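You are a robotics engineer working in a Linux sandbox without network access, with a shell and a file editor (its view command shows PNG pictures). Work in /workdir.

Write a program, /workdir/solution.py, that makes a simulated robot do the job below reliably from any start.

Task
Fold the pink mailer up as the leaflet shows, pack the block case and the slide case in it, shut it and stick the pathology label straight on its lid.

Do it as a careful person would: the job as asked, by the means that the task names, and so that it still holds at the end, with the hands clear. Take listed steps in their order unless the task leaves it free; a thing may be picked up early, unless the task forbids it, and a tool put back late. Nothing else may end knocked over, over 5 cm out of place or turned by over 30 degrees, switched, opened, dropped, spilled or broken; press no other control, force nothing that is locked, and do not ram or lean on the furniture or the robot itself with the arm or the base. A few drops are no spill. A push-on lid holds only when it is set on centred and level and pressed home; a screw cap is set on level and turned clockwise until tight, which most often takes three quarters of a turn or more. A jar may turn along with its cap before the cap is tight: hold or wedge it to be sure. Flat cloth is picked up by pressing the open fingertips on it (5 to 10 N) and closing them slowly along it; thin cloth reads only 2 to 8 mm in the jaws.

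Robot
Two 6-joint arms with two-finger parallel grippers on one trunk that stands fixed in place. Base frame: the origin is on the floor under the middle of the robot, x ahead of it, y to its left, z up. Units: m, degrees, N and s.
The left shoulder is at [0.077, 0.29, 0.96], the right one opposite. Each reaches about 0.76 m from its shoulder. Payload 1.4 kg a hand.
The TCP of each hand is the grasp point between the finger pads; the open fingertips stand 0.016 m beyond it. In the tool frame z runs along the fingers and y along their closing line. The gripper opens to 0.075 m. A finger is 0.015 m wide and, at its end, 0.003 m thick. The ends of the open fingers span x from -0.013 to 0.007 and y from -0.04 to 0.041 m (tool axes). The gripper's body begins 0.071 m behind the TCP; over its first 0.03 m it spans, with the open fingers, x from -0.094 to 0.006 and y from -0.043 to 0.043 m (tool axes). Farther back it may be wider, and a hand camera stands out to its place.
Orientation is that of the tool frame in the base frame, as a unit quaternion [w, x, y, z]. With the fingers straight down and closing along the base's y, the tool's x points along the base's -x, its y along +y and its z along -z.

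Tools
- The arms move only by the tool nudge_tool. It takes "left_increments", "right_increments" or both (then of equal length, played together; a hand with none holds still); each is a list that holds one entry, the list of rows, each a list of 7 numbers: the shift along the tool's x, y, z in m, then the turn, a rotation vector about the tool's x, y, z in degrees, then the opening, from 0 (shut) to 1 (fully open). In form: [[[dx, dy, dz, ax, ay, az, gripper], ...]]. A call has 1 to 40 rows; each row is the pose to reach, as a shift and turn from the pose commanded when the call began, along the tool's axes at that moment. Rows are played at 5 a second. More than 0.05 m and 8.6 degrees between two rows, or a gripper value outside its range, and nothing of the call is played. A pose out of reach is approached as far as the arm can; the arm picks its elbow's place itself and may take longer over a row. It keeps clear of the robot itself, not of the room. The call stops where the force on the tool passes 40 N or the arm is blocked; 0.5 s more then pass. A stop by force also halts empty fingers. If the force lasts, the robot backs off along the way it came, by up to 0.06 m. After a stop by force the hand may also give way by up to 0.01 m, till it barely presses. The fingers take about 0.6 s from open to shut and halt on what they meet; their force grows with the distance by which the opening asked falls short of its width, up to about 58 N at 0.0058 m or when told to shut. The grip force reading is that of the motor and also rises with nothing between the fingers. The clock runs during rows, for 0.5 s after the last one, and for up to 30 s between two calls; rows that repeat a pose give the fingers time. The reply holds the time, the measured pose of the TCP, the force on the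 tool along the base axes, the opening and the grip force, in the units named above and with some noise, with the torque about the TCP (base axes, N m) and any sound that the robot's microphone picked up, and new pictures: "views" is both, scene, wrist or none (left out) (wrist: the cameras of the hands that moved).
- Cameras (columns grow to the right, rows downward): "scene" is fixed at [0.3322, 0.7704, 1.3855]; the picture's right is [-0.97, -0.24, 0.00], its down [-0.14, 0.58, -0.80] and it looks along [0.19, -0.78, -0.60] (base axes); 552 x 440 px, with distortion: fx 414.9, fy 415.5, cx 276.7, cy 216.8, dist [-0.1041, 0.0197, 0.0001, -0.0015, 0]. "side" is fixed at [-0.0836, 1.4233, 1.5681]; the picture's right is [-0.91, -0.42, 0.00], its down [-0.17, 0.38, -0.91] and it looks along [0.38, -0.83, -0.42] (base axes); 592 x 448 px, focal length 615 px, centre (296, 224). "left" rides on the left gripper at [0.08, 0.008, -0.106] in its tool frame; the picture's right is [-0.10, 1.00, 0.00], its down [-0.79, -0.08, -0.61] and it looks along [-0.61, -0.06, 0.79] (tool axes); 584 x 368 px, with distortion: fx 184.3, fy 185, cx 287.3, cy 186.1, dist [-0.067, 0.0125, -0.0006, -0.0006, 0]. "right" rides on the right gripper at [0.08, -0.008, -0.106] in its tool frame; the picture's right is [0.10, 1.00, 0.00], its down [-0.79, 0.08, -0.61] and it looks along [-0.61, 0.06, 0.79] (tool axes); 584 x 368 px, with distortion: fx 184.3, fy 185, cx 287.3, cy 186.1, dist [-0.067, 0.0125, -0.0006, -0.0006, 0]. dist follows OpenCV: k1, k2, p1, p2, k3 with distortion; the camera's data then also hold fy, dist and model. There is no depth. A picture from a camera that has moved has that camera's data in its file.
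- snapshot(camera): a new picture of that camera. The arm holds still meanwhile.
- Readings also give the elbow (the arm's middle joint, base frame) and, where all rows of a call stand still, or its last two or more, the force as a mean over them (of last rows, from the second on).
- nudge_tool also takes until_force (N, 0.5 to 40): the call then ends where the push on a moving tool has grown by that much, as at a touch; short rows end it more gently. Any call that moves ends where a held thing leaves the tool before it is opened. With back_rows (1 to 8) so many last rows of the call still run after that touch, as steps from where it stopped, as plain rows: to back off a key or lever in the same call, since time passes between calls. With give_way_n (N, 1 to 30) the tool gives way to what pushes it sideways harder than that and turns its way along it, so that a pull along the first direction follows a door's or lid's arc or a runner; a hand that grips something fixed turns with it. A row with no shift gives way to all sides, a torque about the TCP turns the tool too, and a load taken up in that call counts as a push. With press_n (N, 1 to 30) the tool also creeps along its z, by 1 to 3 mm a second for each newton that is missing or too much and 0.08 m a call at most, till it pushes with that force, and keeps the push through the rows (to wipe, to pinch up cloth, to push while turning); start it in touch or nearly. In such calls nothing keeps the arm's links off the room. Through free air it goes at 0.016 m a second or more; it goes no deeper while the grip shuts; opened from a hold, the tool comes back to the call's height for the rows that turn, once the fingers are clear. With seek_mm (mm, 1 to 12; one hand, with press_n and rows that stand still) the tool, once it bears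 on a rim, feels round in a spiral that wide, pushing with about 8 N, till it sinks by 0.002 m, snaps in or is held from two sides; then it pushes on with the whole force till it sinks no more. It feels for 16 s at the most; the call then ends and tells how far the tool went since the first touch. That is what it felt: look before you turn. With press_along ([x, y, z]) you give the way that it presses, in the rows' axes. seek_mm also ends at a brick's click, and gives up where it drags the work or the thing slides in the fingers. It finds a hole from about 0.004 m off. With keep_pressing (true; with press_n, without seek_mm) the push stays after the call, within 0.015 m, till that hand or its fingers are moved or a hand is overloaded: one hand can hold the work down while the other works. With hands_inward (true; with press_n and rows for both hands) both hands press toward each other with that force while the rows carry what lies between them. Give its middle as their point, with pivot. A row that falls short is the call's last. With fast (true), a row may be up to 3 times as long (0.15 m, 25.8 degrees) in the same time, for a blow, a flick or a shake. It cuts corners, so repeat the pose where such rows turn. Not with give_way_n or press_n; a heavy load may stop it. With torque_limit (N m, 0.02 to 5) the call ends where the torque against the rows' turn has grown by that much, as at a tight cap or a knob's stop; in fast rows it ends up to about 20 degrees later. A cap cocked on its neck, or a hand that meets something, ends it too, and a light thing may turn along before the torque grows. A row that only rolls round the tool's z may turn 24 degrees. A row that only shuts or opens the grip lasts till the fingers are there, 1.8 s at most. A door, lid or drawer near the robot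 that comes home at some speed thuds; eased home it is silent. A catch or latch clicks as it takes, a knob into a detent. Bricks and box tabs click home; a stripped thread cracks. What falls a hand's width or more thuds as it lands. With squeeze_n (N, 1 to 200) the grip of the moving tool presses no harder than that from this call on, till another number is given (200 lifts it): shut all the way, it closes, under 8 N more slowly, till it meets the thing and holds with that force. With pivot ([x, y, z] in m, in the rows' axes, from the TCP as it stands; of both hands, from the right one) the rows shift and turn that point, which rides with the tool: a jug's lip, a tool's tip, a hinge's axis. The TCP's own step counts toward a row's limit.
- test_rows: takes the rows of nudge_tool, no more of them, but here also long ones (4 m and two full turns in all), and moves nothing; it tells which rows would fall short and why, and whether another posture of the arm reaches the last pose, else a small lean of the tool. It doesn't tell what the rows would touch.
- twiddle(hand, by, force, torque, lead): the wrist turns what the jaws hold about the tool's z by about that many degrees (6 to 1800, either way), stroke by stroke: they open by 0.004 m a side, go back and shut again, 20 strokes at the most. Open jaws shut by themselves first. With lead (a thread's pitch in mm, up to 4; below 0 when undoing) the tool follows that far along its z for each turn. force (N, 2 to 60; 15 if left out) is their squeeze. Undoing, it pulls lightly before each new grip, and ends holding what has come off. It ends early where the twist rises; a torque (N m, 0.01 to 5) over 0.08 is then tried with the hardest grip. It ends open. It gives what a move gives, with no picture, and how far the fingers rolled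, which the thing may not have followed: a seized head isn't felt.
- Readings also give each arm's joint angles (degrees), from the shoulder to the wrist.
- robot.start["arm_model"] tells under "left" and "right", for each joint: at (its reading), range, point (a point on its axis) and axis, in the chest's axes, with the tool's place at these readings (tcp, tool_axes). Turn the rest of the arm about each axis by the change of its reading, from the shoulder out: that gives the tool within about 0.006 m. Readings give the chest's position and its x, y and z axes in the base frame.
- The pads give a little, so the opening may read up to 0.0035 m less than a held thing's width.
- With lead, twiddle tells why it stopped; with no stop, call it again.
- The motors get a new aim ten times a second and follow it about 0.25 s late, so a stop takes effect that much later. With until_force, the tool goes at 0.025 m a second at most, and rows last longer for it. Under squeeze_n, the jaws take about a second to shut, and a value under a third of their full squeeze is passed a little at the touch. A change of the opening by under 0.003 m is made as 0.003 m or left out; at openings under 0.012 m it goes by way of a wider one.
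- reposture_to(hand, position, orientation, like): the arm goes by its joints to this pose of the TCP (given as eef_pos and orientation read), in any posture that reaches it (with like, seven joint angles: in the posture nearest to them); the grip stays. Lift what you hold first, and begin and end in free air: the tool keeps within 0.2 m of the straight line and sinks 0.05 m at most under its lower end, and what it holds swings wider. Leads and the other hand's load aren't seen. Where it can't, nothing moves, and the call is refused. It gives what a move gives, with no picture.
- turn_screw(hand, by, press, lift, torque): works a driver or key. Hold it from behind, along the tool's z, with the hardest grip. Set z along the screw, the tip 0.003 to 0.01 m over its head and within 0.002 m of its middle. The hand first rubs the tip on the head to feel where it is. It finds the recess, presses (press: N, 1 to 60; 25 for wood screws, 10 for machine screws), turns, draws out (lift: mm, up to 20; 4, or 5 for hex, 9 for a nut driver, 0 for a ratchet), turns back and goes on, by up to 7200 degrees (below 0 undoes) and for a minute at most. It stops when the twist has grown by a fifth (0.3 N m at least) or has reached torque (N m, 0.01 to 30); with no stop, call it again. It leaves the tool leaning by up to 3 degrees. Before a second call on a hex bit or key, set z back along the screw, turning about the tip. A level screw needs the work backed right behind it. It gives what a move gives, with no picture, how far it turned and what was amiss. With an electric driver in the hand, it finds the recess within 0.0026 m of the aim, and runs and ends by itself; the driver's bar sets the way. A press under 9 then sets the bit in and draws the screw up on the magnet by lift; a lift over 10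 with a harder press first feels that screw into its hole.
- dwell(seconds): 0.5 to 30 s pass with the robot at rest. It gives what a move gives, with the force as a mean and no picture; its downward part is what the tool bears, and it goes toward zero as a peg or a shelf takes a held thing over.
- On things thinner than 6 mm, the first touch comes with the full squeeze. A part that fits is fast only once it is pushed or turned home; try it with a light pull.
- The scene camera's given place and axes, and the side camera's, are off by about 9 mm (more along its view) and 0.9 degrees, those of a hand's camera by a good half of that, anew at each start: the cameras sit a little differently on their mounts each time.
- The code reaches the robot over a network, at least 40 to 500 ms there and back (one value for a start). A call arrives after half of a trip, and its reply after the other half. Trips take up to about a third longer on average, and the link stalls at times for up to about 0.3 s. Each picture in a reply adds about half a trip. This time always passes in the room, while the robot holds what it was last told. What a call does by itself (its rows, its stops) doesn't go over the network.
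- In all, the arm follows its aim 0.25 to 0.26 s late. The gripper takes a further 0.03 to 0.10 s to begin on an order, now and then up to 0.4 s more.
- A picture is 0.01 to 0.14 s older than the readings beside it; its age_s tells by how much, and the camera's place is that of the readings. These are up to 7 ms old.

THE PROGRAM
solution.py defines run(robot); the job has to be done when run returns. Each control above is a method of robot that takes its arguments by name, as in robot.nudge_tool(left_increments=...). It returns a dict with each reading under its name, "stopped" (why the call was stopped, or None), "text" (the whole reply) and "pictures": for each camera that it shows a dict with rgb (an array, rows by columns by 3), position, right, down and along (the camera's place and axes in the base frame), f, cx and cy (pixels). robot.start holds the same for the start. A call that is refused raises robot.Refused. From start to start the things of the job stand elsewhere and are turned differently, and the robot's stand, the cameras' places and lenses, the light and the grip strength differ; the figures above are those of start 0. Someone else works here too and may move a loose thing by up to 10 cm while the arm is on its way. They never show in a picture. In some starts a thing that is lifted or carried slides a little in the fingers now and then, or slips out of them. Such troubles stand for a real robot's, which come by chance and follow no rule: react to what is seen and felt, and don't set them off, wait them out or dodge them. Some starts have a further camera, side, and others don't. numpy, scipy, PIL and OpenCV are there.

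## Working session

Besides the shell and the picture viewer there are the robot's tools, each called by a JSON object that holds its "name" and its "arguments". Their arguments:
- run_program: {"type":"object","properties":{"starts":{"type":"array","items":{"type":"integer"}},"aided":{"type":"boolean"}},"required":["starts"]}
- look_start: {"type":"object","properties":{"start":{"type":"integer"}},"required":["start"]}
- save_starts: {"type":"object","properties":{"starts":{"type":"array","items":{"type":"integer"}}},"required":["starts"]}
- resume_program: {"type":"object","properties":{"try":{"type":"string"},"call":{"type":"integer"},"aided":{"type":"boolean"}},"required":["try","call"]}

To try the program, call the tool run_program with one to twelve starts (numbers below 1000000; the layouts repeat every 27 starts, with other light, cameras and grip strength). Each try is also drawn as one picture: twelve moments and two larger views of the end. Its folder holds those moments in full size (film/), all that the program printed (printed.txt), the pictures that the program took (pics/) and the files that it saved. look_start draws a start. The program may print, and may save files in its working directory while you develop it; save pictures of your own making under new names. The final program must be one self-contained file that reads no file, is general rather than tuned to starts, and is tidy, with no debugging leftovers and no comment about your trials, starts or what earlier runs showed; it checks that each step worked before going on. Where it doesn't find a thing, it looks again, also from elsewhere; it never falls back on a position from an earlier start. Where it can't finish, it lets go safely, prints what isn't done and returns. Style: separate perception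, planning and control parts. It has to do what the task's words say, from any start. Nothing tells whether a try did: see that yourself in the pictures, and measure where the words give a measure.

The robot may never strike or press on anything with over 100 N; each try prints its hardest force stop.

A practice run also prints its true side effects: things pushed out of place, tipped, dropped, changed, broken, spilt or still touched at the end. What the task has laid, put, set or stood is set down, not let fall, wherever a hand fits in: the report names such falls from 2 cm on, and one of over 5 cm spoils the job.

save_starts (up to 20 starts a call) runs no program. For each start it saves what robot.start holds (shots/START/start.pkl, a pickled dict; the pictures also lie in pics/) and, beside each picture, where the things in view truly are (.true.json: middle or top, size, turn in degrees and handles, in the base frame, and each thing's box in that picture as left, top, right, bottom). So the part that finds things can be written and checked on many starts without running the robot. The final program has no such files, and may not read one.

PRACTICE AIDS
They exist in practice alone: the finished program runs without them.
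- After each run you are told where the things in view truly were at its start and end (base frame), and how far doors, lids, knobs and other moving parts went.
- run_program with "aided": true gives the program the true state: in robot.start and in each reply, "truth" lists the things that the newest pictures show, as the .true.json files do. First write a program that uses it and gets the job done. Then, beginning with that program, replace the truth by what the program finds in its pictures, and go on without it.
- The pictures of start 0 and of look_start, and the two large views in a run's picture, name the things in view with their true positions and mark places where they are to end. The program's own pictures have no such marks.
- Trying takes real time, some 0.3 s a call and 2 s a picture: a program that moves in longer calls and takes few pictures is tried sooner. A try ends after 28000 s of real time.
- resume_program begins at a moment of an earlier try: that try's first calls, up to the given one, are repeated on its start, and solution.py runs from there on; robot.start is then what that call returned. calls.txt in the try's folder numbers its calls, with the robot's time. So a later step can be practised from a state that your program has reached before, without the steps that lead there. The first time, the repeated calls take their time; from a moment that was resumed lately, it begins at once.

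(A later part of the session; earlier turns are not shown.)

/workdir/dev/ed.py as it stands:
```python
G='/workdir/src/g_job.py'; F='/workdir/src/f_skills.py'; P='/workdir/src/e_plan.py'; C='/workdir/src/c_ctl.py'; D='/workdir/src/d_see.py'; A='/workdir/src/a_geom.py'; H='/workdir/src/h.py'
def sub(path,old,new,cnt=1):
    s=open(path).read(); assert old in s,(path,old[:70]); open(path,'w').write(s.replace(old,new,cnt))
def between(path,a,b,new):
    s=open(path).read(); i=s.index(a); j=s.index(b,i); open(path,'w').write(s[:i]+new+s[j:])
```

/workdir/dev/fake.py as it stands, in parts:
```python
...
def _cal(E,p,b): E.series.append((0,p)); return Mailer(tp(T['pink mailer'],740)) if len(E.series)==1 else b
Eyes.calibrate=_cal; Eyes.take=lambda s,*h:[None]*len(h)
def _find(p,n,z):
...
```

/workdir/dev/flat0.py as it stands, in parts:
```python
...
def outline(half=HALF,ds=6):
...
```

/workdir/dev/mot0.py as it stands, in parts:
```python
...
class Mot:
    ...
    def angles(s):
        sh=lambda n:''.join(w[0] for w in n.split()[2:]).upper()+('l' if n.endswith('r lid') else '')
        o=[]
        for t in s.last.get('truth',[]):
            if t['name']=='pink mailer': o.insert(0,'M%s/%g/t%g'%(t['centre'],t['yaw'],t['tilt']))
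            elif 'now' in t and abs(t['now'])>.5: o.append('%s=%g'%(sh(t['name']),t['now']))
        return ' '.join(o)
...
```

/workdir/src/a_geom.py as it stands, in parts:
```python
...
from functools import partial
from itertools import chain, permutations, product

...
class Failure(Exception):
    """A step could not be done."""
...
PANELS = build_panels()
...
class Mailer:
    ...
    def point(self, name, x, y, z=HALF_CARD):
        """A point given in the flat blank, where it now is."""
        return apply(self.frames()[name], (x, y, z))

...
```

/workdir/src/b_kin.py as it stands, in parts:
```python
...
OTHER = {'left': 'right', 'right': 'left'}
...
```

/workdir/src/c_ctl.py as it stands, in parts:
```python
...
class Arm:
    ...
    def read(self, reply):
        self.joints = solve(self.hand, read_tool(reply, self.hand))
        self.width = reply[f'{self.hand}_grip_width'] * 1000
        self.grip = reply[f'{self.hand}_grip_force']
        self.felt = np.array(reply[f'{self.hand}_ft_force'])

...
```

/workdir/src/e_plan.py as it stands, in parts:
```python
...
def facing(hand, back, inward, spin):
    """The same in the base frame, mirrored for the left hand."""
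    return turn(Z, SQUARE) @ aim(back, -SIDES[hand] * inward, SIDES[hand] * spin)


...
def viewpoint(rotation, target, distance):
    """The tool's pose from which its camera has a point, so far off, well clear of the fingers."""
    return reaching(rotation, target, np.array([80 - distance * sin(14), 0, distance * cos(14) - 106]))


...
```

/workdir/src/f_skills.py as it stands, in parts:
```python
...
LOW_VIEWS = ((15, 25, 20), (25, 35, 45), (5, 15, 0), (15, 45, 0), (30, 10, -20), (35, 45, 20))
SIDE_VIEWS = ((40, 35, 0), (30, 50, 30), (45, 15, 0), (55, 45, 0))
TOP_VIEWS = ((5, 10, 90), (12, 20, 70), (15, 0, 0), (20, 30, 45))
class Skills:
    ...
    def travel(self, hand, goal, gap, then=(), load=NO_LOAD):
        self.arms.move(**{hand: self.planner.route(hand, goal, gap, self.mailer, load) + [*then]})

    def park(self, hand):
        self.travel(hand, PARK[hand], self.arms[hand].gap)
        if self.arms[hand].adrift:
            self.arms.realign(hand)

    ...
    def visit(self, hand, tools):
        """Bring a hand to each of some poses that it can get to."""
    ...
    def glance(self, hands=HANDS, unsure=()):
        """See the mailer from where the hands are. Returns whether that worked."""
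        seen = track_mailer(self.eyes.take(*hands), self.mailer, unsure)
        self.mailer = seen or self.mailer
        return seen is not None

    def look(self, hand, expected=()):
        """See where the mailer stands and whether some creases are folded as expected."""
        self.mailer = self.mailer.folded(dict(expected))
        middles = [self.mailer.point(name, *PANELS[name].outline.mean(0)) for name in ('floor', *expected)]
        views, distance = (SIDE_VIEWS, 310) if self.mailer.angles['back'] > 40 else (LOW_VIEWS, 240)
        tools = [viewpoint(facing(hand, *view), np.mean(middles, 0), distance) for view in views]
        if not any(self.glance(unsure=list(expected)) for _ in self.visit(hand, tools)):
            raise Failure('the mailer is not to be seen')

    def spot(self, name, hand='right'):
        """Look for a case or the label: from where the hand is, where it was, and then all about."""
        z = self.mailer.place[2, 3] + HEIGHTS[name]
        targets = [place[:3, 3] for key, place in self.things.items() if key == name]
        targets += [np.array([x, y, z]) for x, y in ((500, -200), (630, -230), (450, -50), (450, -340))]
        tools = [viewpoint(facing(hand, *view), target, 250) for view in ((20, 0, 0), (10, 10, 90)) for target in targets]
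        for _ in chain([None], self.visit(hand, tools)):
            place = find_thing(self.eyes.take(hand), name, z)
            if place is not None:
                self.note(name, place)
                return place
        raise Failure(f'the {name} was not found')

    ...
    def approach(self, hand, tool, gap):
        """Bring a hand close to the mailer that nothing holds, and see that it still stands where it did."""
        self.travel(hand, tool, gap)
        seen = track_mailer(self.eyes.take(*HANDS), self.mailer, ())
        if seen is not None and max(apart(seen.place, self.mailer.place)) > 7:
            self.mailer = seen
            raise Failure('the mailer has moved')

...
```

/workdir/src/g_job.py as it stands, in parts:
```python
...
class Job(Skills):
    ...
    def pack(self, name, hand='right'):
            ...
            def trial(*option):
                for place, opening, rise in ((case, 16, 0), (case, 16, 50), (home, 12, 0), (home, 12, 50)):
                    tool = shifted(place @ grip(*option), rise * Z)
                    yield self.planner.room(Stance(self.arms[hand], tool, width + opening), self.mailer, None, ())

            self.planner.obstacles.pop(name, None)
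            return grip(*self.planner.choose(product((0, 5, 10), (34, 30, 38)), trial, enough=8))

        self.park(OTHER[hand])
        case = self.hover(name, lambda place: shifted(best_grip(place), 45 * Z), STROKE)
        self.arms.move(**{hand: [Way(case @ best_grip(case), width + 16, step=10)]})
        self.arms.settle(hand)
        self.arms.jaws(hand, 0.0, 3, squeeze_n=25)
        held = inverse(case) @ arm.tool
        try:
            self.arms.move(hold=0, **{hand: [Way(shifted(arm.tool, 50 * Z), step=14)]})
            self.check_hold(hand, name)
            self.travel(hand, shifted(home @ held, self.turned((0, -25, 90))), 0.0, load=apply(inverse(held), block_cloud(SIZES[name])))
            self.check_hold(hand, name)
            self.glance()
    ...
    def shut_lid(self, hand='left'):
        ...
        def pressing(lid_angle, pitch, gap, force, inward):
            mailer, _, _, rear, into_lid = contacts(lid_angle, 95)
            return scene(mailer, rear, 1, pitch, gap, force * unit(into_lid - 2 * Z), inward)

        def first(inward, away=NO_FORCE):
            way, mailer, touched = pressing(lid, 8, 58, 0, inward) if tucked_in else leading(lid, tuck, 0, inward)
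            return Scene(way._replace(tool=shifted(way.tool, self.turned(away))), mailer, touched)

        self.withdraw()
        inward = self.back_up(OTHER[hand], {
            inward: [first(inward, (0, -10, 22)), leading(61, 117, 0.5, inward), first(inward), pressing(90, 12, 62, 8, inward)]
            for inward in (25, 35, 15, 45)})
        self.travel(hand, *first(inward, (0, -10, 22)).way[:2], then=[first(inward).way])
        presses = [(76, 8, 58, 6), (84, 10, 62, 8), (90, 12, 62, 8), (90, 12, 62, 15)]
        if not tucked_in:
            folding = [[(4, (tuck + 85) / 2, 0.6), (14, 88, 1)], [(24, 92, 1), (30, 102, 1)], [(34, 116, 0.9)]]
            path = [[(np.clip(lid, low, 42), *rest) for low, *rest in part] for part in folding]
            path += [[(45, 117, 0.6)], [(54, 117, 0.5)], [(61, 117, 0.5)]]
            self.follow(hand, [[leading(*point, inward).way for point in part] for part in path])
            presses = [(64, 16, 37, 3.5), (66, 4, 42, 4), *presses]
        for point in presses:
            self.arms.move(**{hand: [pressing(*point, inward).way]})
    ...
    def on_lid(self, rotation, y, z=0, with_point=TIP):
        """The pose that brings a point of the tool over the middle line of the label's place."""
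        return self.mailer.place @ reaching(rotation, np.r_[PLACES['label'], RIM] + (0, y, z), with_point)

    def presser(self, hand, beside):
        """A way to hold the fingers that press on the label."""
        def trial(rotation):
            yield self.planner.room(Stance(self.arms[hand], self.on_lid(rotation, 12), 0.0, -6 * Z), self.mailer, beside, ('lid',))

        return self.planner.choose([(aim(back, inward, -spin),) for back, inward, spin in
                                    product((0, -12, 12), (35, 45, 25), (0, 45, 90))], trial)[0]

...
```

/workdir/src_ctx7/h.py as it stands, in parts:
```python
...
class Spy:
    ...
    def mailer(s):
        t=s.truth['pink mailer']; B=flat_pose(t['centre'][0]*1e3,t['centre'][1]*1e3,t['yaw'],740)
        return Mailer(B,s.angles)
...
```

```bash
cd /workdir; cat > /tmp/e.py <<'E'
exec(open('/workdir/dev/ed.py').read())
sub(G,"presses = [(76, 8, 58, 6), (84, 10, 62, 8), (90, 12, 62, 8), (90, 12, 62, 15)]","presses = [(73, 5, 60, 4), (82, 8, 62, 5), (90, 10, 62, 8), (90, 10, 62, 15)]")
sub(G,"pressing(lid, 8, 58, 0, inward)","pressing(lid, 5, 60, 0, inward)")
sub(G,"pressing(90, 12, 62, 8, inward)]","pressing(90, 10, 62, 8, inward)]")
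between(F,"        middles = [self.mailer.point(name","    def spot(",'''        middle = np.mean([self.mailer.point(name, *PANELS[name].outline.mean(0)) for name in ('floor', *expected)], 0)
        views, distance = (SIDE_VIEWS, 310) if self.mailer.angles['back'] > 40 else (LOW_VIEWS, 240)
        for looker in (hand, OTHER[hand]):
            tools = [viewpoint(facing(looker, *view), middle, distance) for view in views]
            tools += [viewpoint(facing(looker, *view), middle + 30 * Z, 290) for view in LOW_VIEWS + TOP_VIEWS]
            for _ in islice(self.visit(looker, tools), 0 if self.arms[looker].force.any() else 3):
                if self.glance(unsure=list(expected)):
                    return
        raise Failure('the mailer is not to be seen')

''')
sub(A,"from itertools import chain,","from itertools import chain, islice,")
sub(G,'''        self.park(OTHER[hand])
        rotation = self.presser(hand, None)
        self.travel(hand, self.on_lid(rotation, 34, 25), 0.0)
''','''        self.park(OTHER[hand])
        rotation = self.presser(hand, None)
        self.approach(hand, self.on_lid(rotation, 34, 30), 0.0)
''')
E
python3 /tmp/e.py; head -16 src/a_geom.py; cat dev/m1.py; cat dev/all.sh; cat dev/l.sh; ./mk dev/m1.py; dev/all.sh 0 1 2 4 8 17
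```

```text
"""Fold a mailer, pack two cases in it, shut it and label it.

Lengths are in mm and angles in degrees; metres occur only where the robot is spoken to.
The mailer's frame has x to its right, y toward its lid and z up from the table.
"""
import re
from collections import Counter, namedtuple
from contextlib import suppress
from functools import partial
from itertools import chain, islice, permutations, product

import cv2
import numpy as np
from scipy.ndimage import distance_transform_edt
from scipy.spatial import cKDTree
from scipy.spatial.transform import Rotation
TWEAK={'peek':['catch','bend','push_over','straighten','set_front_ear','raise_back','roll_over','lock_side','shift_box','pack','start_tuck','shut_lid','follow','lay_label','take_label'],'cams':['scene']}
#!/bin/bash
# fake-run layouts; prints one line each
cp /workdir/solution.py /tmp/sol_all.py
printf "%s\n" "$@" | OMP_NUM_THREADS=1 OPENBLAS_NUM_THREADS=1 SOL=/tmp/sol_all.py xargs -P2 -I{} sh -c 'timeout 400 python3 /workdir/dev/fake.py {} > /tmp/fake_{}.out 2>&1'
for s in "$@"; do f=/tmp/fake/$s/log.txt
 echo "$s: slides $(grep -c '== sliding' $f) at $(grep -A40 '== raising the front' $f | grep -m1 SEE | grep -o '\[[^]]*\]' | head -1) then $(grep SEE $f | tail -1| grep -o '\[[^]]*\]' | head -1) $(tail -1 $f | cut -c8-22) $(head -c 90 /tmp/fake_$s.out) $(grep FAILURE $f | sort | uniq -c | sort -rn | head -3 | cut -c6-90 | tr '\n' ';') $(grep -c '!!' $f)!"
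done
#!/bin/bash
# summary of a run's log: l.sh 056_start20
grep "^==\|FAIL\|SEE\|true\|CAL\|THING\|HELD\|>>\|EXIT\|Error" /workdir/runs/$1/log.txt | grep -v "${X:-@@@}" | cut -c1-${W:-230}
0: slides 0 at  then  call 12 36s Non lution.py", line 2375, in _cal
    log(' CAL#%s'%i,'%d/%d'%(len(E.series[-1][1]) if m else  0!
1: slides 0 at  then  call 12 36s Non lution.py", line 2375, in _cal
    log(' CAL#%s'%i,'%d/%d'%(len(E.series[-1][1]) if m else  0!
2: slides 0 at  then  call 12 36s Non lution.py", line 2375, in _cal
    log(' CAL#%s'%i,'%d/%d'%(len(E.series[-1][1]) if m else  0!
4: slides 0 at  then  call 12 36s Non lution.py", line 2375, in _cal
    log(' CAL#%s'%i,'%d/%d'%(len(E.series[-1][1]) if m else  0!
8: slides 0 at  then  call 12 36s Non lution.py", line 2375, in _cal
    log(' CAL#%s'%i,'%d/%d'%(len(E.series[-1][1]) if m else  0!
17: slides 0 at  then  call 12 36s Non lution.py", line 2375, in _cal
    log(' CAL#%s'%i,'%d/%d'%(len(E.series[-1][1]) if m else  0!
```

```bash
cd /workdir; sed -i 's/Eyes.take=lambda s,\*h:\[None\]\*len(h)/Eyes.take=lambda s,*h:[type("P",(),{"jitter":np.zeros(6)})]*len(h)/' dev/fake.py; time dev/all.sh 0 1 2 4 8 17
```

```text
0: slides 2 at [413.0 145.0 -90.0] then [410.0 20.0 -90.0] call 440 825s M   2  FAILURE the mailer is not to be seen look<push_over<push_front; 3!
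1: slides 2 at [433.0 45.0 -90.0] then [433.0 45.0 -90.0] call 442 831s M   2  FAILURE the mailer is not to be seen look<push_over<push_front; 3!
2: slides 2 at [413.0 175.0 -90.0] then [410.0 70.0 -90.0] call 398 742s M Stopped: shutting the lid did not work. Not done: shutting the lid, peeling the label off,  5  FAILURE there is no room for the hands choose<fit_beside<back_up; 2  FAILURE the mailer is not to be seen look<push_over<push_front; 1  FAILURE shutting the lid did not work ; 2!
4: slides 3 at [413.0 70.0 -90.0] then [410.0 20.0 -90.0] call 443 836s M   2  FAILURE the mailer is not to be seen look<push_over<push_front; 3!
8: slides 3 at [413.0 155.0 -90.0] then [410.0 20.0 -90.0] call 444 843s M   2  FAILURE the mailer is not to be seen look<push_over<push_front; 3!
17: slides 3 at [413.0 45.0 -90.0] then [413.0 45.0 -90.0] call 437 830s M   2  FAILURE the mailer is not to be seen look<push_over<push_front; 3!
real	1m18.763s
user	2m30.130s
sys	0m1.719s
```

```bash
cd /workdir && wc -l src/*.py && cat src/f_skills.py
```

```text
   203 src/a_geom.py
   138 src/b_kin.py
   185 src/c_ctl.py
   515 src/d_see.py
   350 src/e_plan.py
   284 src/f_skills.py
   580 src/g_job.py
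   147 src/h.py
  2402 total
# ----------------------------------------------------------------------------------------------
# Skills
# ----------------------------------------------------------------------------------------------

# Ways to hold a camera, each as (back, inward, spin), and for the survey with the fingertips' place.
SURVEY_VIEWS = (((0, 0, 0), (300, -130, 990)), ((15, 35, -55), (420, -70, 930)), ((10, 10, 90), (480, -250, 950)))
STUDY_VIEWS = (((0, 30, 0), (-30, -60, 70)), ((0, 10, 90), (0, -90, 70)), ((45, 10, 30), (-40, -40, 90)),
               ((15, 15, -60), (30, -110, 80)), ((10, 40, 60), (-30, -120, 100)))
LOW_VIEWS = ((15, 25, 20), (25, 35, 45), (5, 15, 0), (15, 45, 0), (30, 10, -20), (35, 45, 20))
SIDE_VIEWS = ((40, 35, 0), (30, 50, 30), (45, 15, 0), (55, 45, 0))
TOP_VIEWS = ((5, 10, 90), (12, 20, 70), (15, 0, 0), (20, 30, 45))


class Skills:
    """What the hands and cameras can do, and what is known of the things."""

    def __init__(self, robot):
        self.arms = Arms(robot)
        self.eyes = Eyes(self.arms)
        self.planner = Planner(self.arms)
        self.mailer = Mailer(flat_pose(450, 100, SQUARE, TABLE))
        self.table = None
        self.things = {}

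    def turned(self, rotation):
        return self.mailer.place[:3, :3] @ rotation

    def travel(self, hand, goal, gap, then=(), load=NO_LOAD):
        self.arms.move(**{hand: self.planner.route(hand, goal, gap, self.mailer, load) + [*then]})

    def park(self, hand):
        self.travel(hand, PARK[hand], self.arms[hand].gap)
        if self.arms[hand].adrift:
            self.arms.realign(hand)

    def make_way(self, hand, tool):
        """Park the other hand if it is idle and in the way of a pose."""
        other = self.planner.stance(OTHER[hand])
        if not other.force.any() and min(Stance(self.arms[hand], shifted(tool, rise * Z)).room_beside(other) for rise in (0, 40)) < 20:
            self.park(OTHER[hand])

    def let_up(self, hand):
        self.arms.move(hold=0, **{hand: [Way(force=NO_FORCE, rows=2), Way(shifted(self.arms[hand].goal, 25 * Z))]})

    def let_go(self, hand, gap, away=None):
        """Ease off, open the jaws and leave, along the fingers unless told otherwise."""
        goal = self.arms[hand].goal
        ends = (backed_off(goal, 45) if away is None else shifted(goal, away), shifted(goal, 30 * Z))
        end = next((end for end in ends if joint_room(hand, end) > -3), goal)
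        self.arms.move(hold=0, **{hand: [Way(force=NO_FORCE, rows=2), Way(gap=gap, rows=1), Way(rows=1), Way(end, step=14)]})

    def rise(self, hand, ways, height=30):
        """Play some ways and leave upward."""
        last = [self.arms[hand].goal, *(way.tool for way in ways if way.tool is not None)][-1]
        self.arms.move(hold=0, **{hand: [*ways, Way(shifted(last, height * Z), force=NO_FORCE)]})

    def withdraw(self):
        """Let go of whatever is touched and bring both hands to rest."""
        for hand, arm in self.arms.items():
            if arm.force.any() or self.mailer.distance(apply(arm.tool, hand_cloud(arm.width))) < 15:
                with suppress(Failure):
                    self.let_go(hand, max(arm.gap, 20))
        for hand in (*HANDS, HANDS[0]):
            with suppress(Failure):
                self.park(hand)

    def visit(self, hand, tools):
        """Bring a hand to each of some poses that it can get to."""
        for tool in tools:
            with suppress(Failure):
                if joint_room(hand, tool) > 3:
                    self.make_way(hand, tool)
                    if self.planner.room(Stance(self.arms[hand], tool, self.arms[hand].gap), self.mailer) > 8:
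                        self.travel(hand, tool, self.arms[hand].gap)
                        yield

    def pictures_from(self, views, origin):
        pictures = []
        for hand, sign in SIDES.items():
            tools = [reaching(facing(hand, *view), origin + np.multiply(tip, (1, sign, 1))) for view, tip in views]
            for _ in self.visit(hand, tools):
                pictures += self.eyes.take(hand)
            self.park(hand)
        return pictures

    def survey(self):
        """Find the blank, the free room on the table and the other things."""
        self.withdraw()
        for origin in ((0, 40, 0), (-30, 90, -30), (30, -20, 30)):
            pictures = self.pictures_from(SURVEY_VIEWS, np.array(origin))
            blank = self.eyes.calibrate(pictures, find_mailer(pictures, self.mailer, 280, 180))
            if blank:
                self.mailer, self.survey_pictures = blank, pictures
                return self.map_table()
        raise Failure('the mailer was not found')

    def map_table(self):
        self.table = Table(self.survey_pictures)
        for name in SIZES:
            self.note(name, find_thing(self.survey_pictures, name, self.mailer.place[2, 3] + HEIGHTS[name]))

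    def study(self):
        """Look at the blank closely from many sides, to learn where the fingertips truly are."""
        pictures = self.pictures_from(STUDY_VIEWS, self.mailer.place[:3, 3])
        blank = self.eyes.calibrate(pictures, self.mailer)
        if not blank:
            raise Failure('the pictures of the blank disagree')
        self.mailer = blank
        self.map_table()

    def note(self, name, place):
        if place is not None:
            self.things[name] = place
            self.planner.avoid(name, place)

    def glance(self, hands=HANDS, unsure=()):
        """See the mailer from where the hands are. Returns whether that worked."""
        seen = track_mailer(self.eyes.take(*hands), self.mailer, unsure)
        self.mailer = seen or self.mailer
        return seen is not None

    def look(self, hand, expected=()):
        """See where the mailer stands and whether some creases are folded as expected."""
        self.mailer = self.mailer.folded(dict(expected))
        middle = np.mean([self.mailer.point(name, *PANELS[name].outline.mean(0)) for name in ('floor', *expected)], 0)
        views, distance = (SIDE_VIEWS, 310) if self.mailer.angles['back'] > 40 else (LOW_VIEWS, 240)
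        for looker in (hand, OTHER[hand]):
            tools = [viewpoint(facing(looker, *view), middle, distance) for view in views]
            tools += [viewpoint(facing(looker, *view), middle + 30 * Z, 290) for view in LOW_VIEWS + TOP_VIEWS]
            for _ in islice(self.visit(looker, tools), 0 if self.arms[looker].force.any() else 3):
                if self.glance(unsure=list(expected)):
                    return
        raise Failure('the mailer is not to be seen')

    def spot(self, name, hand='right'):
        """Look for a case or the label: from where the hand is, where it was, and then all about."""
        z = self.mailer.place[2, 3] + HEIGHTS[name]
        targets = [place[:3, 3] for key, place in self.things.items() if key == name]
        targets += [np.array([x, y, z]) for x, y in ((500, -200), (630, -230), (450, -50), (450, -340))]
        tools = [viewpoint(facing(hand, *view), target, 250) for view in ((20, 0, 0), (10, 10, 90)) for target in targets]
        for _ in chain([None], self.visit(hand, tools)):
            place = find_thing(self.eyes.take(hand), name, z)
            if place is not None:
                self.note(name, place)
                return place
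        raise Failure(f'the {name} was not found')

    def hover(self, name, above, gap, hand='right'):
        """Go to a pose that is given in a thing's frame, until it is seen to stay where it was."""
        place = self.things[name] if name in self.things else self.spot(name)
        for _ in range(3):
            self.travel(hand, place @ above(place), gap)
            before, place = place, self.spot(name)
            if apart(place @ above(place), self.arms[hand].tool)[0] < 14:
                return place
        raise Failure(f'the {name} does not stay in place')

    def fit_beside(self, hand, holders, touching, works, enough=14):
        """An option of the other hand's work, and a stance for this hand, that leave each other room.

        works gives the scenes of that work for each of its options."""
        stances = {option: [Stance(self.arms[OTHER[hand]], *scene.way[:3]) for scene in scenes]
                   for option, scenes in works.items()}

        def trial(option, holder):
            yield self.planner.room(holder, self.mailer, Stance(self.arms[OTHER[hand]], PARK[OTHER[hand]]), touching)
            for worker, (_, mailer, touched) in zip(stances[option], works[option]):
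                yield self.planner.room(worker, mailer, holder, touched)
                yield self.planner.room(holder, mailer, worker, touching)

        option, holder = self.planner.choose(product(works, holders), trial, enough)
        self.make_way(hand, holder.tool)
        return option, holder

    def approach(self, hand, tool, gap):
        """Bring a hand close to the mailer that nothing holds, and see that it still stands where it did."""
        self.travel(hand, tool, gap)
        seen = track_mailer(self.eyes.take(*HANDS), self.mailer, ())
        if seen is not None and max(apart(seen.place, self.mailer.place)) > 7:
            self.mailer = seen
            raise Failure('the mailer has moved')

    def hold_down(self, hand, spots, force, works, backs=(0, 15, -15), enough=14):
        """Press the mailer on the table with shut fingers. Returns an option of works that leaves room."""
        sign, arm = SIDES[hand], self.arms[hand]
        holders = [Stance(self.arms[hand], reaching(self.turned(aim(back, -sign * inward, sign * spin)),
                                         apply(self.mailer.place, (*spot, CARD))), 0.0, -force * Z)
                   for spot, back, inward, spin in product(spots, backs, (30, 42, 18, 52), (0, 45, 90))]
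        holders.sort(key=lambda holder: max(apart(arm.goal, holder.tool)) >= 8)
        option, holder = self.fit_beside(hand, holders, FLAT_HELD, works, enough)
        if arm.force.any():
            if max(apart(arm.goal, holder.tool)) < 8:
                self.arms.move(**{hand: [Way(force=holder.force, rows=2)]})
                return option
            self.let_up(hand)
        self.approach(hand, shifted(holder.tool, 18 * Z), 0.0)
        self.arms.move(**{hand: [Way(holder.tool, step=7), Way(force=holder.force, rows=3)]})
        return option

    def hold_floor(self, hand, force, works, enough=14):
        return self.hold_down(hand, [(x * SIDES[hand], 24) for x in (25, 50)], force, works, enough=enough)

    def back_up(self, hand, works):
        """Lay the shut fingers behind the box, so that it cannot slide away. Returns an option of works that leaves room."""
        sign = SIDES[hand]
        holders = [Stance(self.arms[hand], reaching(self.turned(aim(back, -sign * inward)), apply(self.mailer.place, (x * sign, 53, 36)),
                                                    np.array([7, 0, 16])), 0.0, self.turned(-0.5 * Y))
                   for back, x, inward in product((-5, -1), (25, 40), (55, 62, 48, 70))]
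        touching = ['back', *(f'{hand} {part}' for part in ('outer', 'top', 'inner', 'back ear'))]
        option, holder = self.fit_beside(hand, holders, touching, works, enough=8)
        behind = shifted(holder.tool, self.turned(16 * Y))
        self.approach(hand, backed_off(behind, 55), 0.0)
        self.arms.move(**{hand: [Way(behind, step=12), Way(holder.tool, force=holder.force, step=5)]})
        return option

    def hold_wall(self, hand, works):
        """Hold the box by its front wall. Returns an option of works that leaves room."""
        sign, arm = SIDES[hand], self.arms[hand]
        holders = [self.planner.stance(hand)] if arm.force.any() else [
            Stance(self.arms[hand], self.pinch_way(self.mailer, 'front', (x * sign, -104), aim(0, -sign * inward, spin * sign)).tool,
                   0.0, -14 * Z) for x, inward, spin in product((42, 52), (30, 42, 18), (90, -90))]
        option, holder = self.fit_beside(hand, holders, ('front',), works)
        if not arm.force.any():
            self.approach(hand, shifted(holder.tool, 40 * Z), 26.0)
            self.arms.move(**{hand: [Way(holder.tool, step=10)]})
            self.arms.settle(hand)
            self.arms.move(**{hand: [Way(gap=0.0, rows=1), Way(rows=1), Way(force=holder.force, rows=2)]})
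        return option

    def catch(self, hand, swing, push, angle):
        """Take a flat flap's edge on a finger's pad, from the table, and bend the flap up."""
        arm, length, line = self.arms[hand], swing.length, swing.outward + swing.skew
        self.travel(hand, swing.tool(length + 6, 18), swing.gap, then=[
            Way(swing.tool(length + 6, 5), step=8), Way(swing.tool(length + 6, 0), force=-3 * Z, rows=3)])
        table = swing.tip(arm.tool)[1]
        swing.foot = swing.foot + table * Z
        arm.lead = np.zeros(6)
        self.arms.move(**{hand: [Way(swing.tool(length + 6, 0), force=0.5 * Z, rows=2), Way(force=0.5 * Z - (push + 2) * line, rows=4)]})
        self.arms.move(**{hand: [swing.way(1, inward=push, load=0.3)._replace(rows=3),
                                 swing.way(6, inward=push)._replace(rows=3), swing.way(22, inward=push, step=4),
                                 swing.way((22 + angle) / 2, inward=push), swing.way(angle, inward=push)]})
        rest = rest_angle(angle)
        return [swing.way((angle + rest) / 2, inward=push / 2, load=0.5), swing.way(rest, load=0),
                Way(swing.tool(length + 6, length * sin(rest) + 2), step=9)]

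    def pinch_way(self, mailer, name, spot, rotation, force=NO_FORCE, step=8):
        return Way(reaching(self.turned(rotation), mailer.point(name, *spot), PAD), 0.0, force, step)

    def bend(self, hand, swing, depth, angle, end, stride=22):
        """Follow a fold's arc, pushing the harder the more the finger lags. Returns the angle reached."""
        arm, load = self.arms[hand], 1.0
        for _ in range(int((end - angle) / stride) + 3):
            target = min(angle + stride, end)
            self.arms.move(hold=0, **{hand: [swing.rolling(a, depth, load=load) for a in ((angle + target) / 2, target)]})
            lag = wrap(swing.bearing(arm.goal) - swing.bearing(arm.tool))
            angle, load = target - lag, np.clip(load + 0.02 * lag, 0.7, 2.6)
            if angle > end - 4:
                break
        return angle

    def push_over(self, hand, swings, hold, depth, angle, seconds):
        """Fold a raised flap to an angle, hold it there for a while, and see how far it springs back."""
        name, rest = swings[0].name, rest_angle(angle)
        start = self.mailer.angles[name]
        swing = hold(works={swing: [swing.scene(swing.rolling(a, depth), a) for a in (angle, (angle + start) / 2, start)]
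                            for swing in swings})
        behind = shifted(swing.rolling(start, depth).tool, 12 * swing.outward)
        self.travel(hand, backed_off(behind, depth + 15), 0.0, then=[
            Way(behind, step=10), swing.rolling(start, depth, load=0), swing.rolling(start + 15, depth, load=0.6)])
        self.bend(hand, swing, depth, start + 15, angle)
        self.arms.wait(seconds)
        back = [swing.rolling(a, depth, step=10, load=load)
                for a, load in zip(np.linspace(angle, rest - 6, 4)[1:], (0.6, 0.2, 0))]
        self.arms.move(**{hand: back + [Way(backed_off(back[-1].tool, 35))]})
        self.look(hand, {name: rest + 8})

    def follow(self, hand, parts):
        """Play the parts of a path, and after each make up for the force that was misjudged."""
        arm, extra = self.arms[hand], NO_FORCE
        for ways in parts:
            self.arms.move(hold=0, **{hand: [way._replace(force=way.force + extra) for way in ways]})
            extra = np.clip(extra + 0.5 * TIP_STIFFNESS * (apply(arm.goal, TIP) - apply(arm.tool, TIP)), -4, 4)
```

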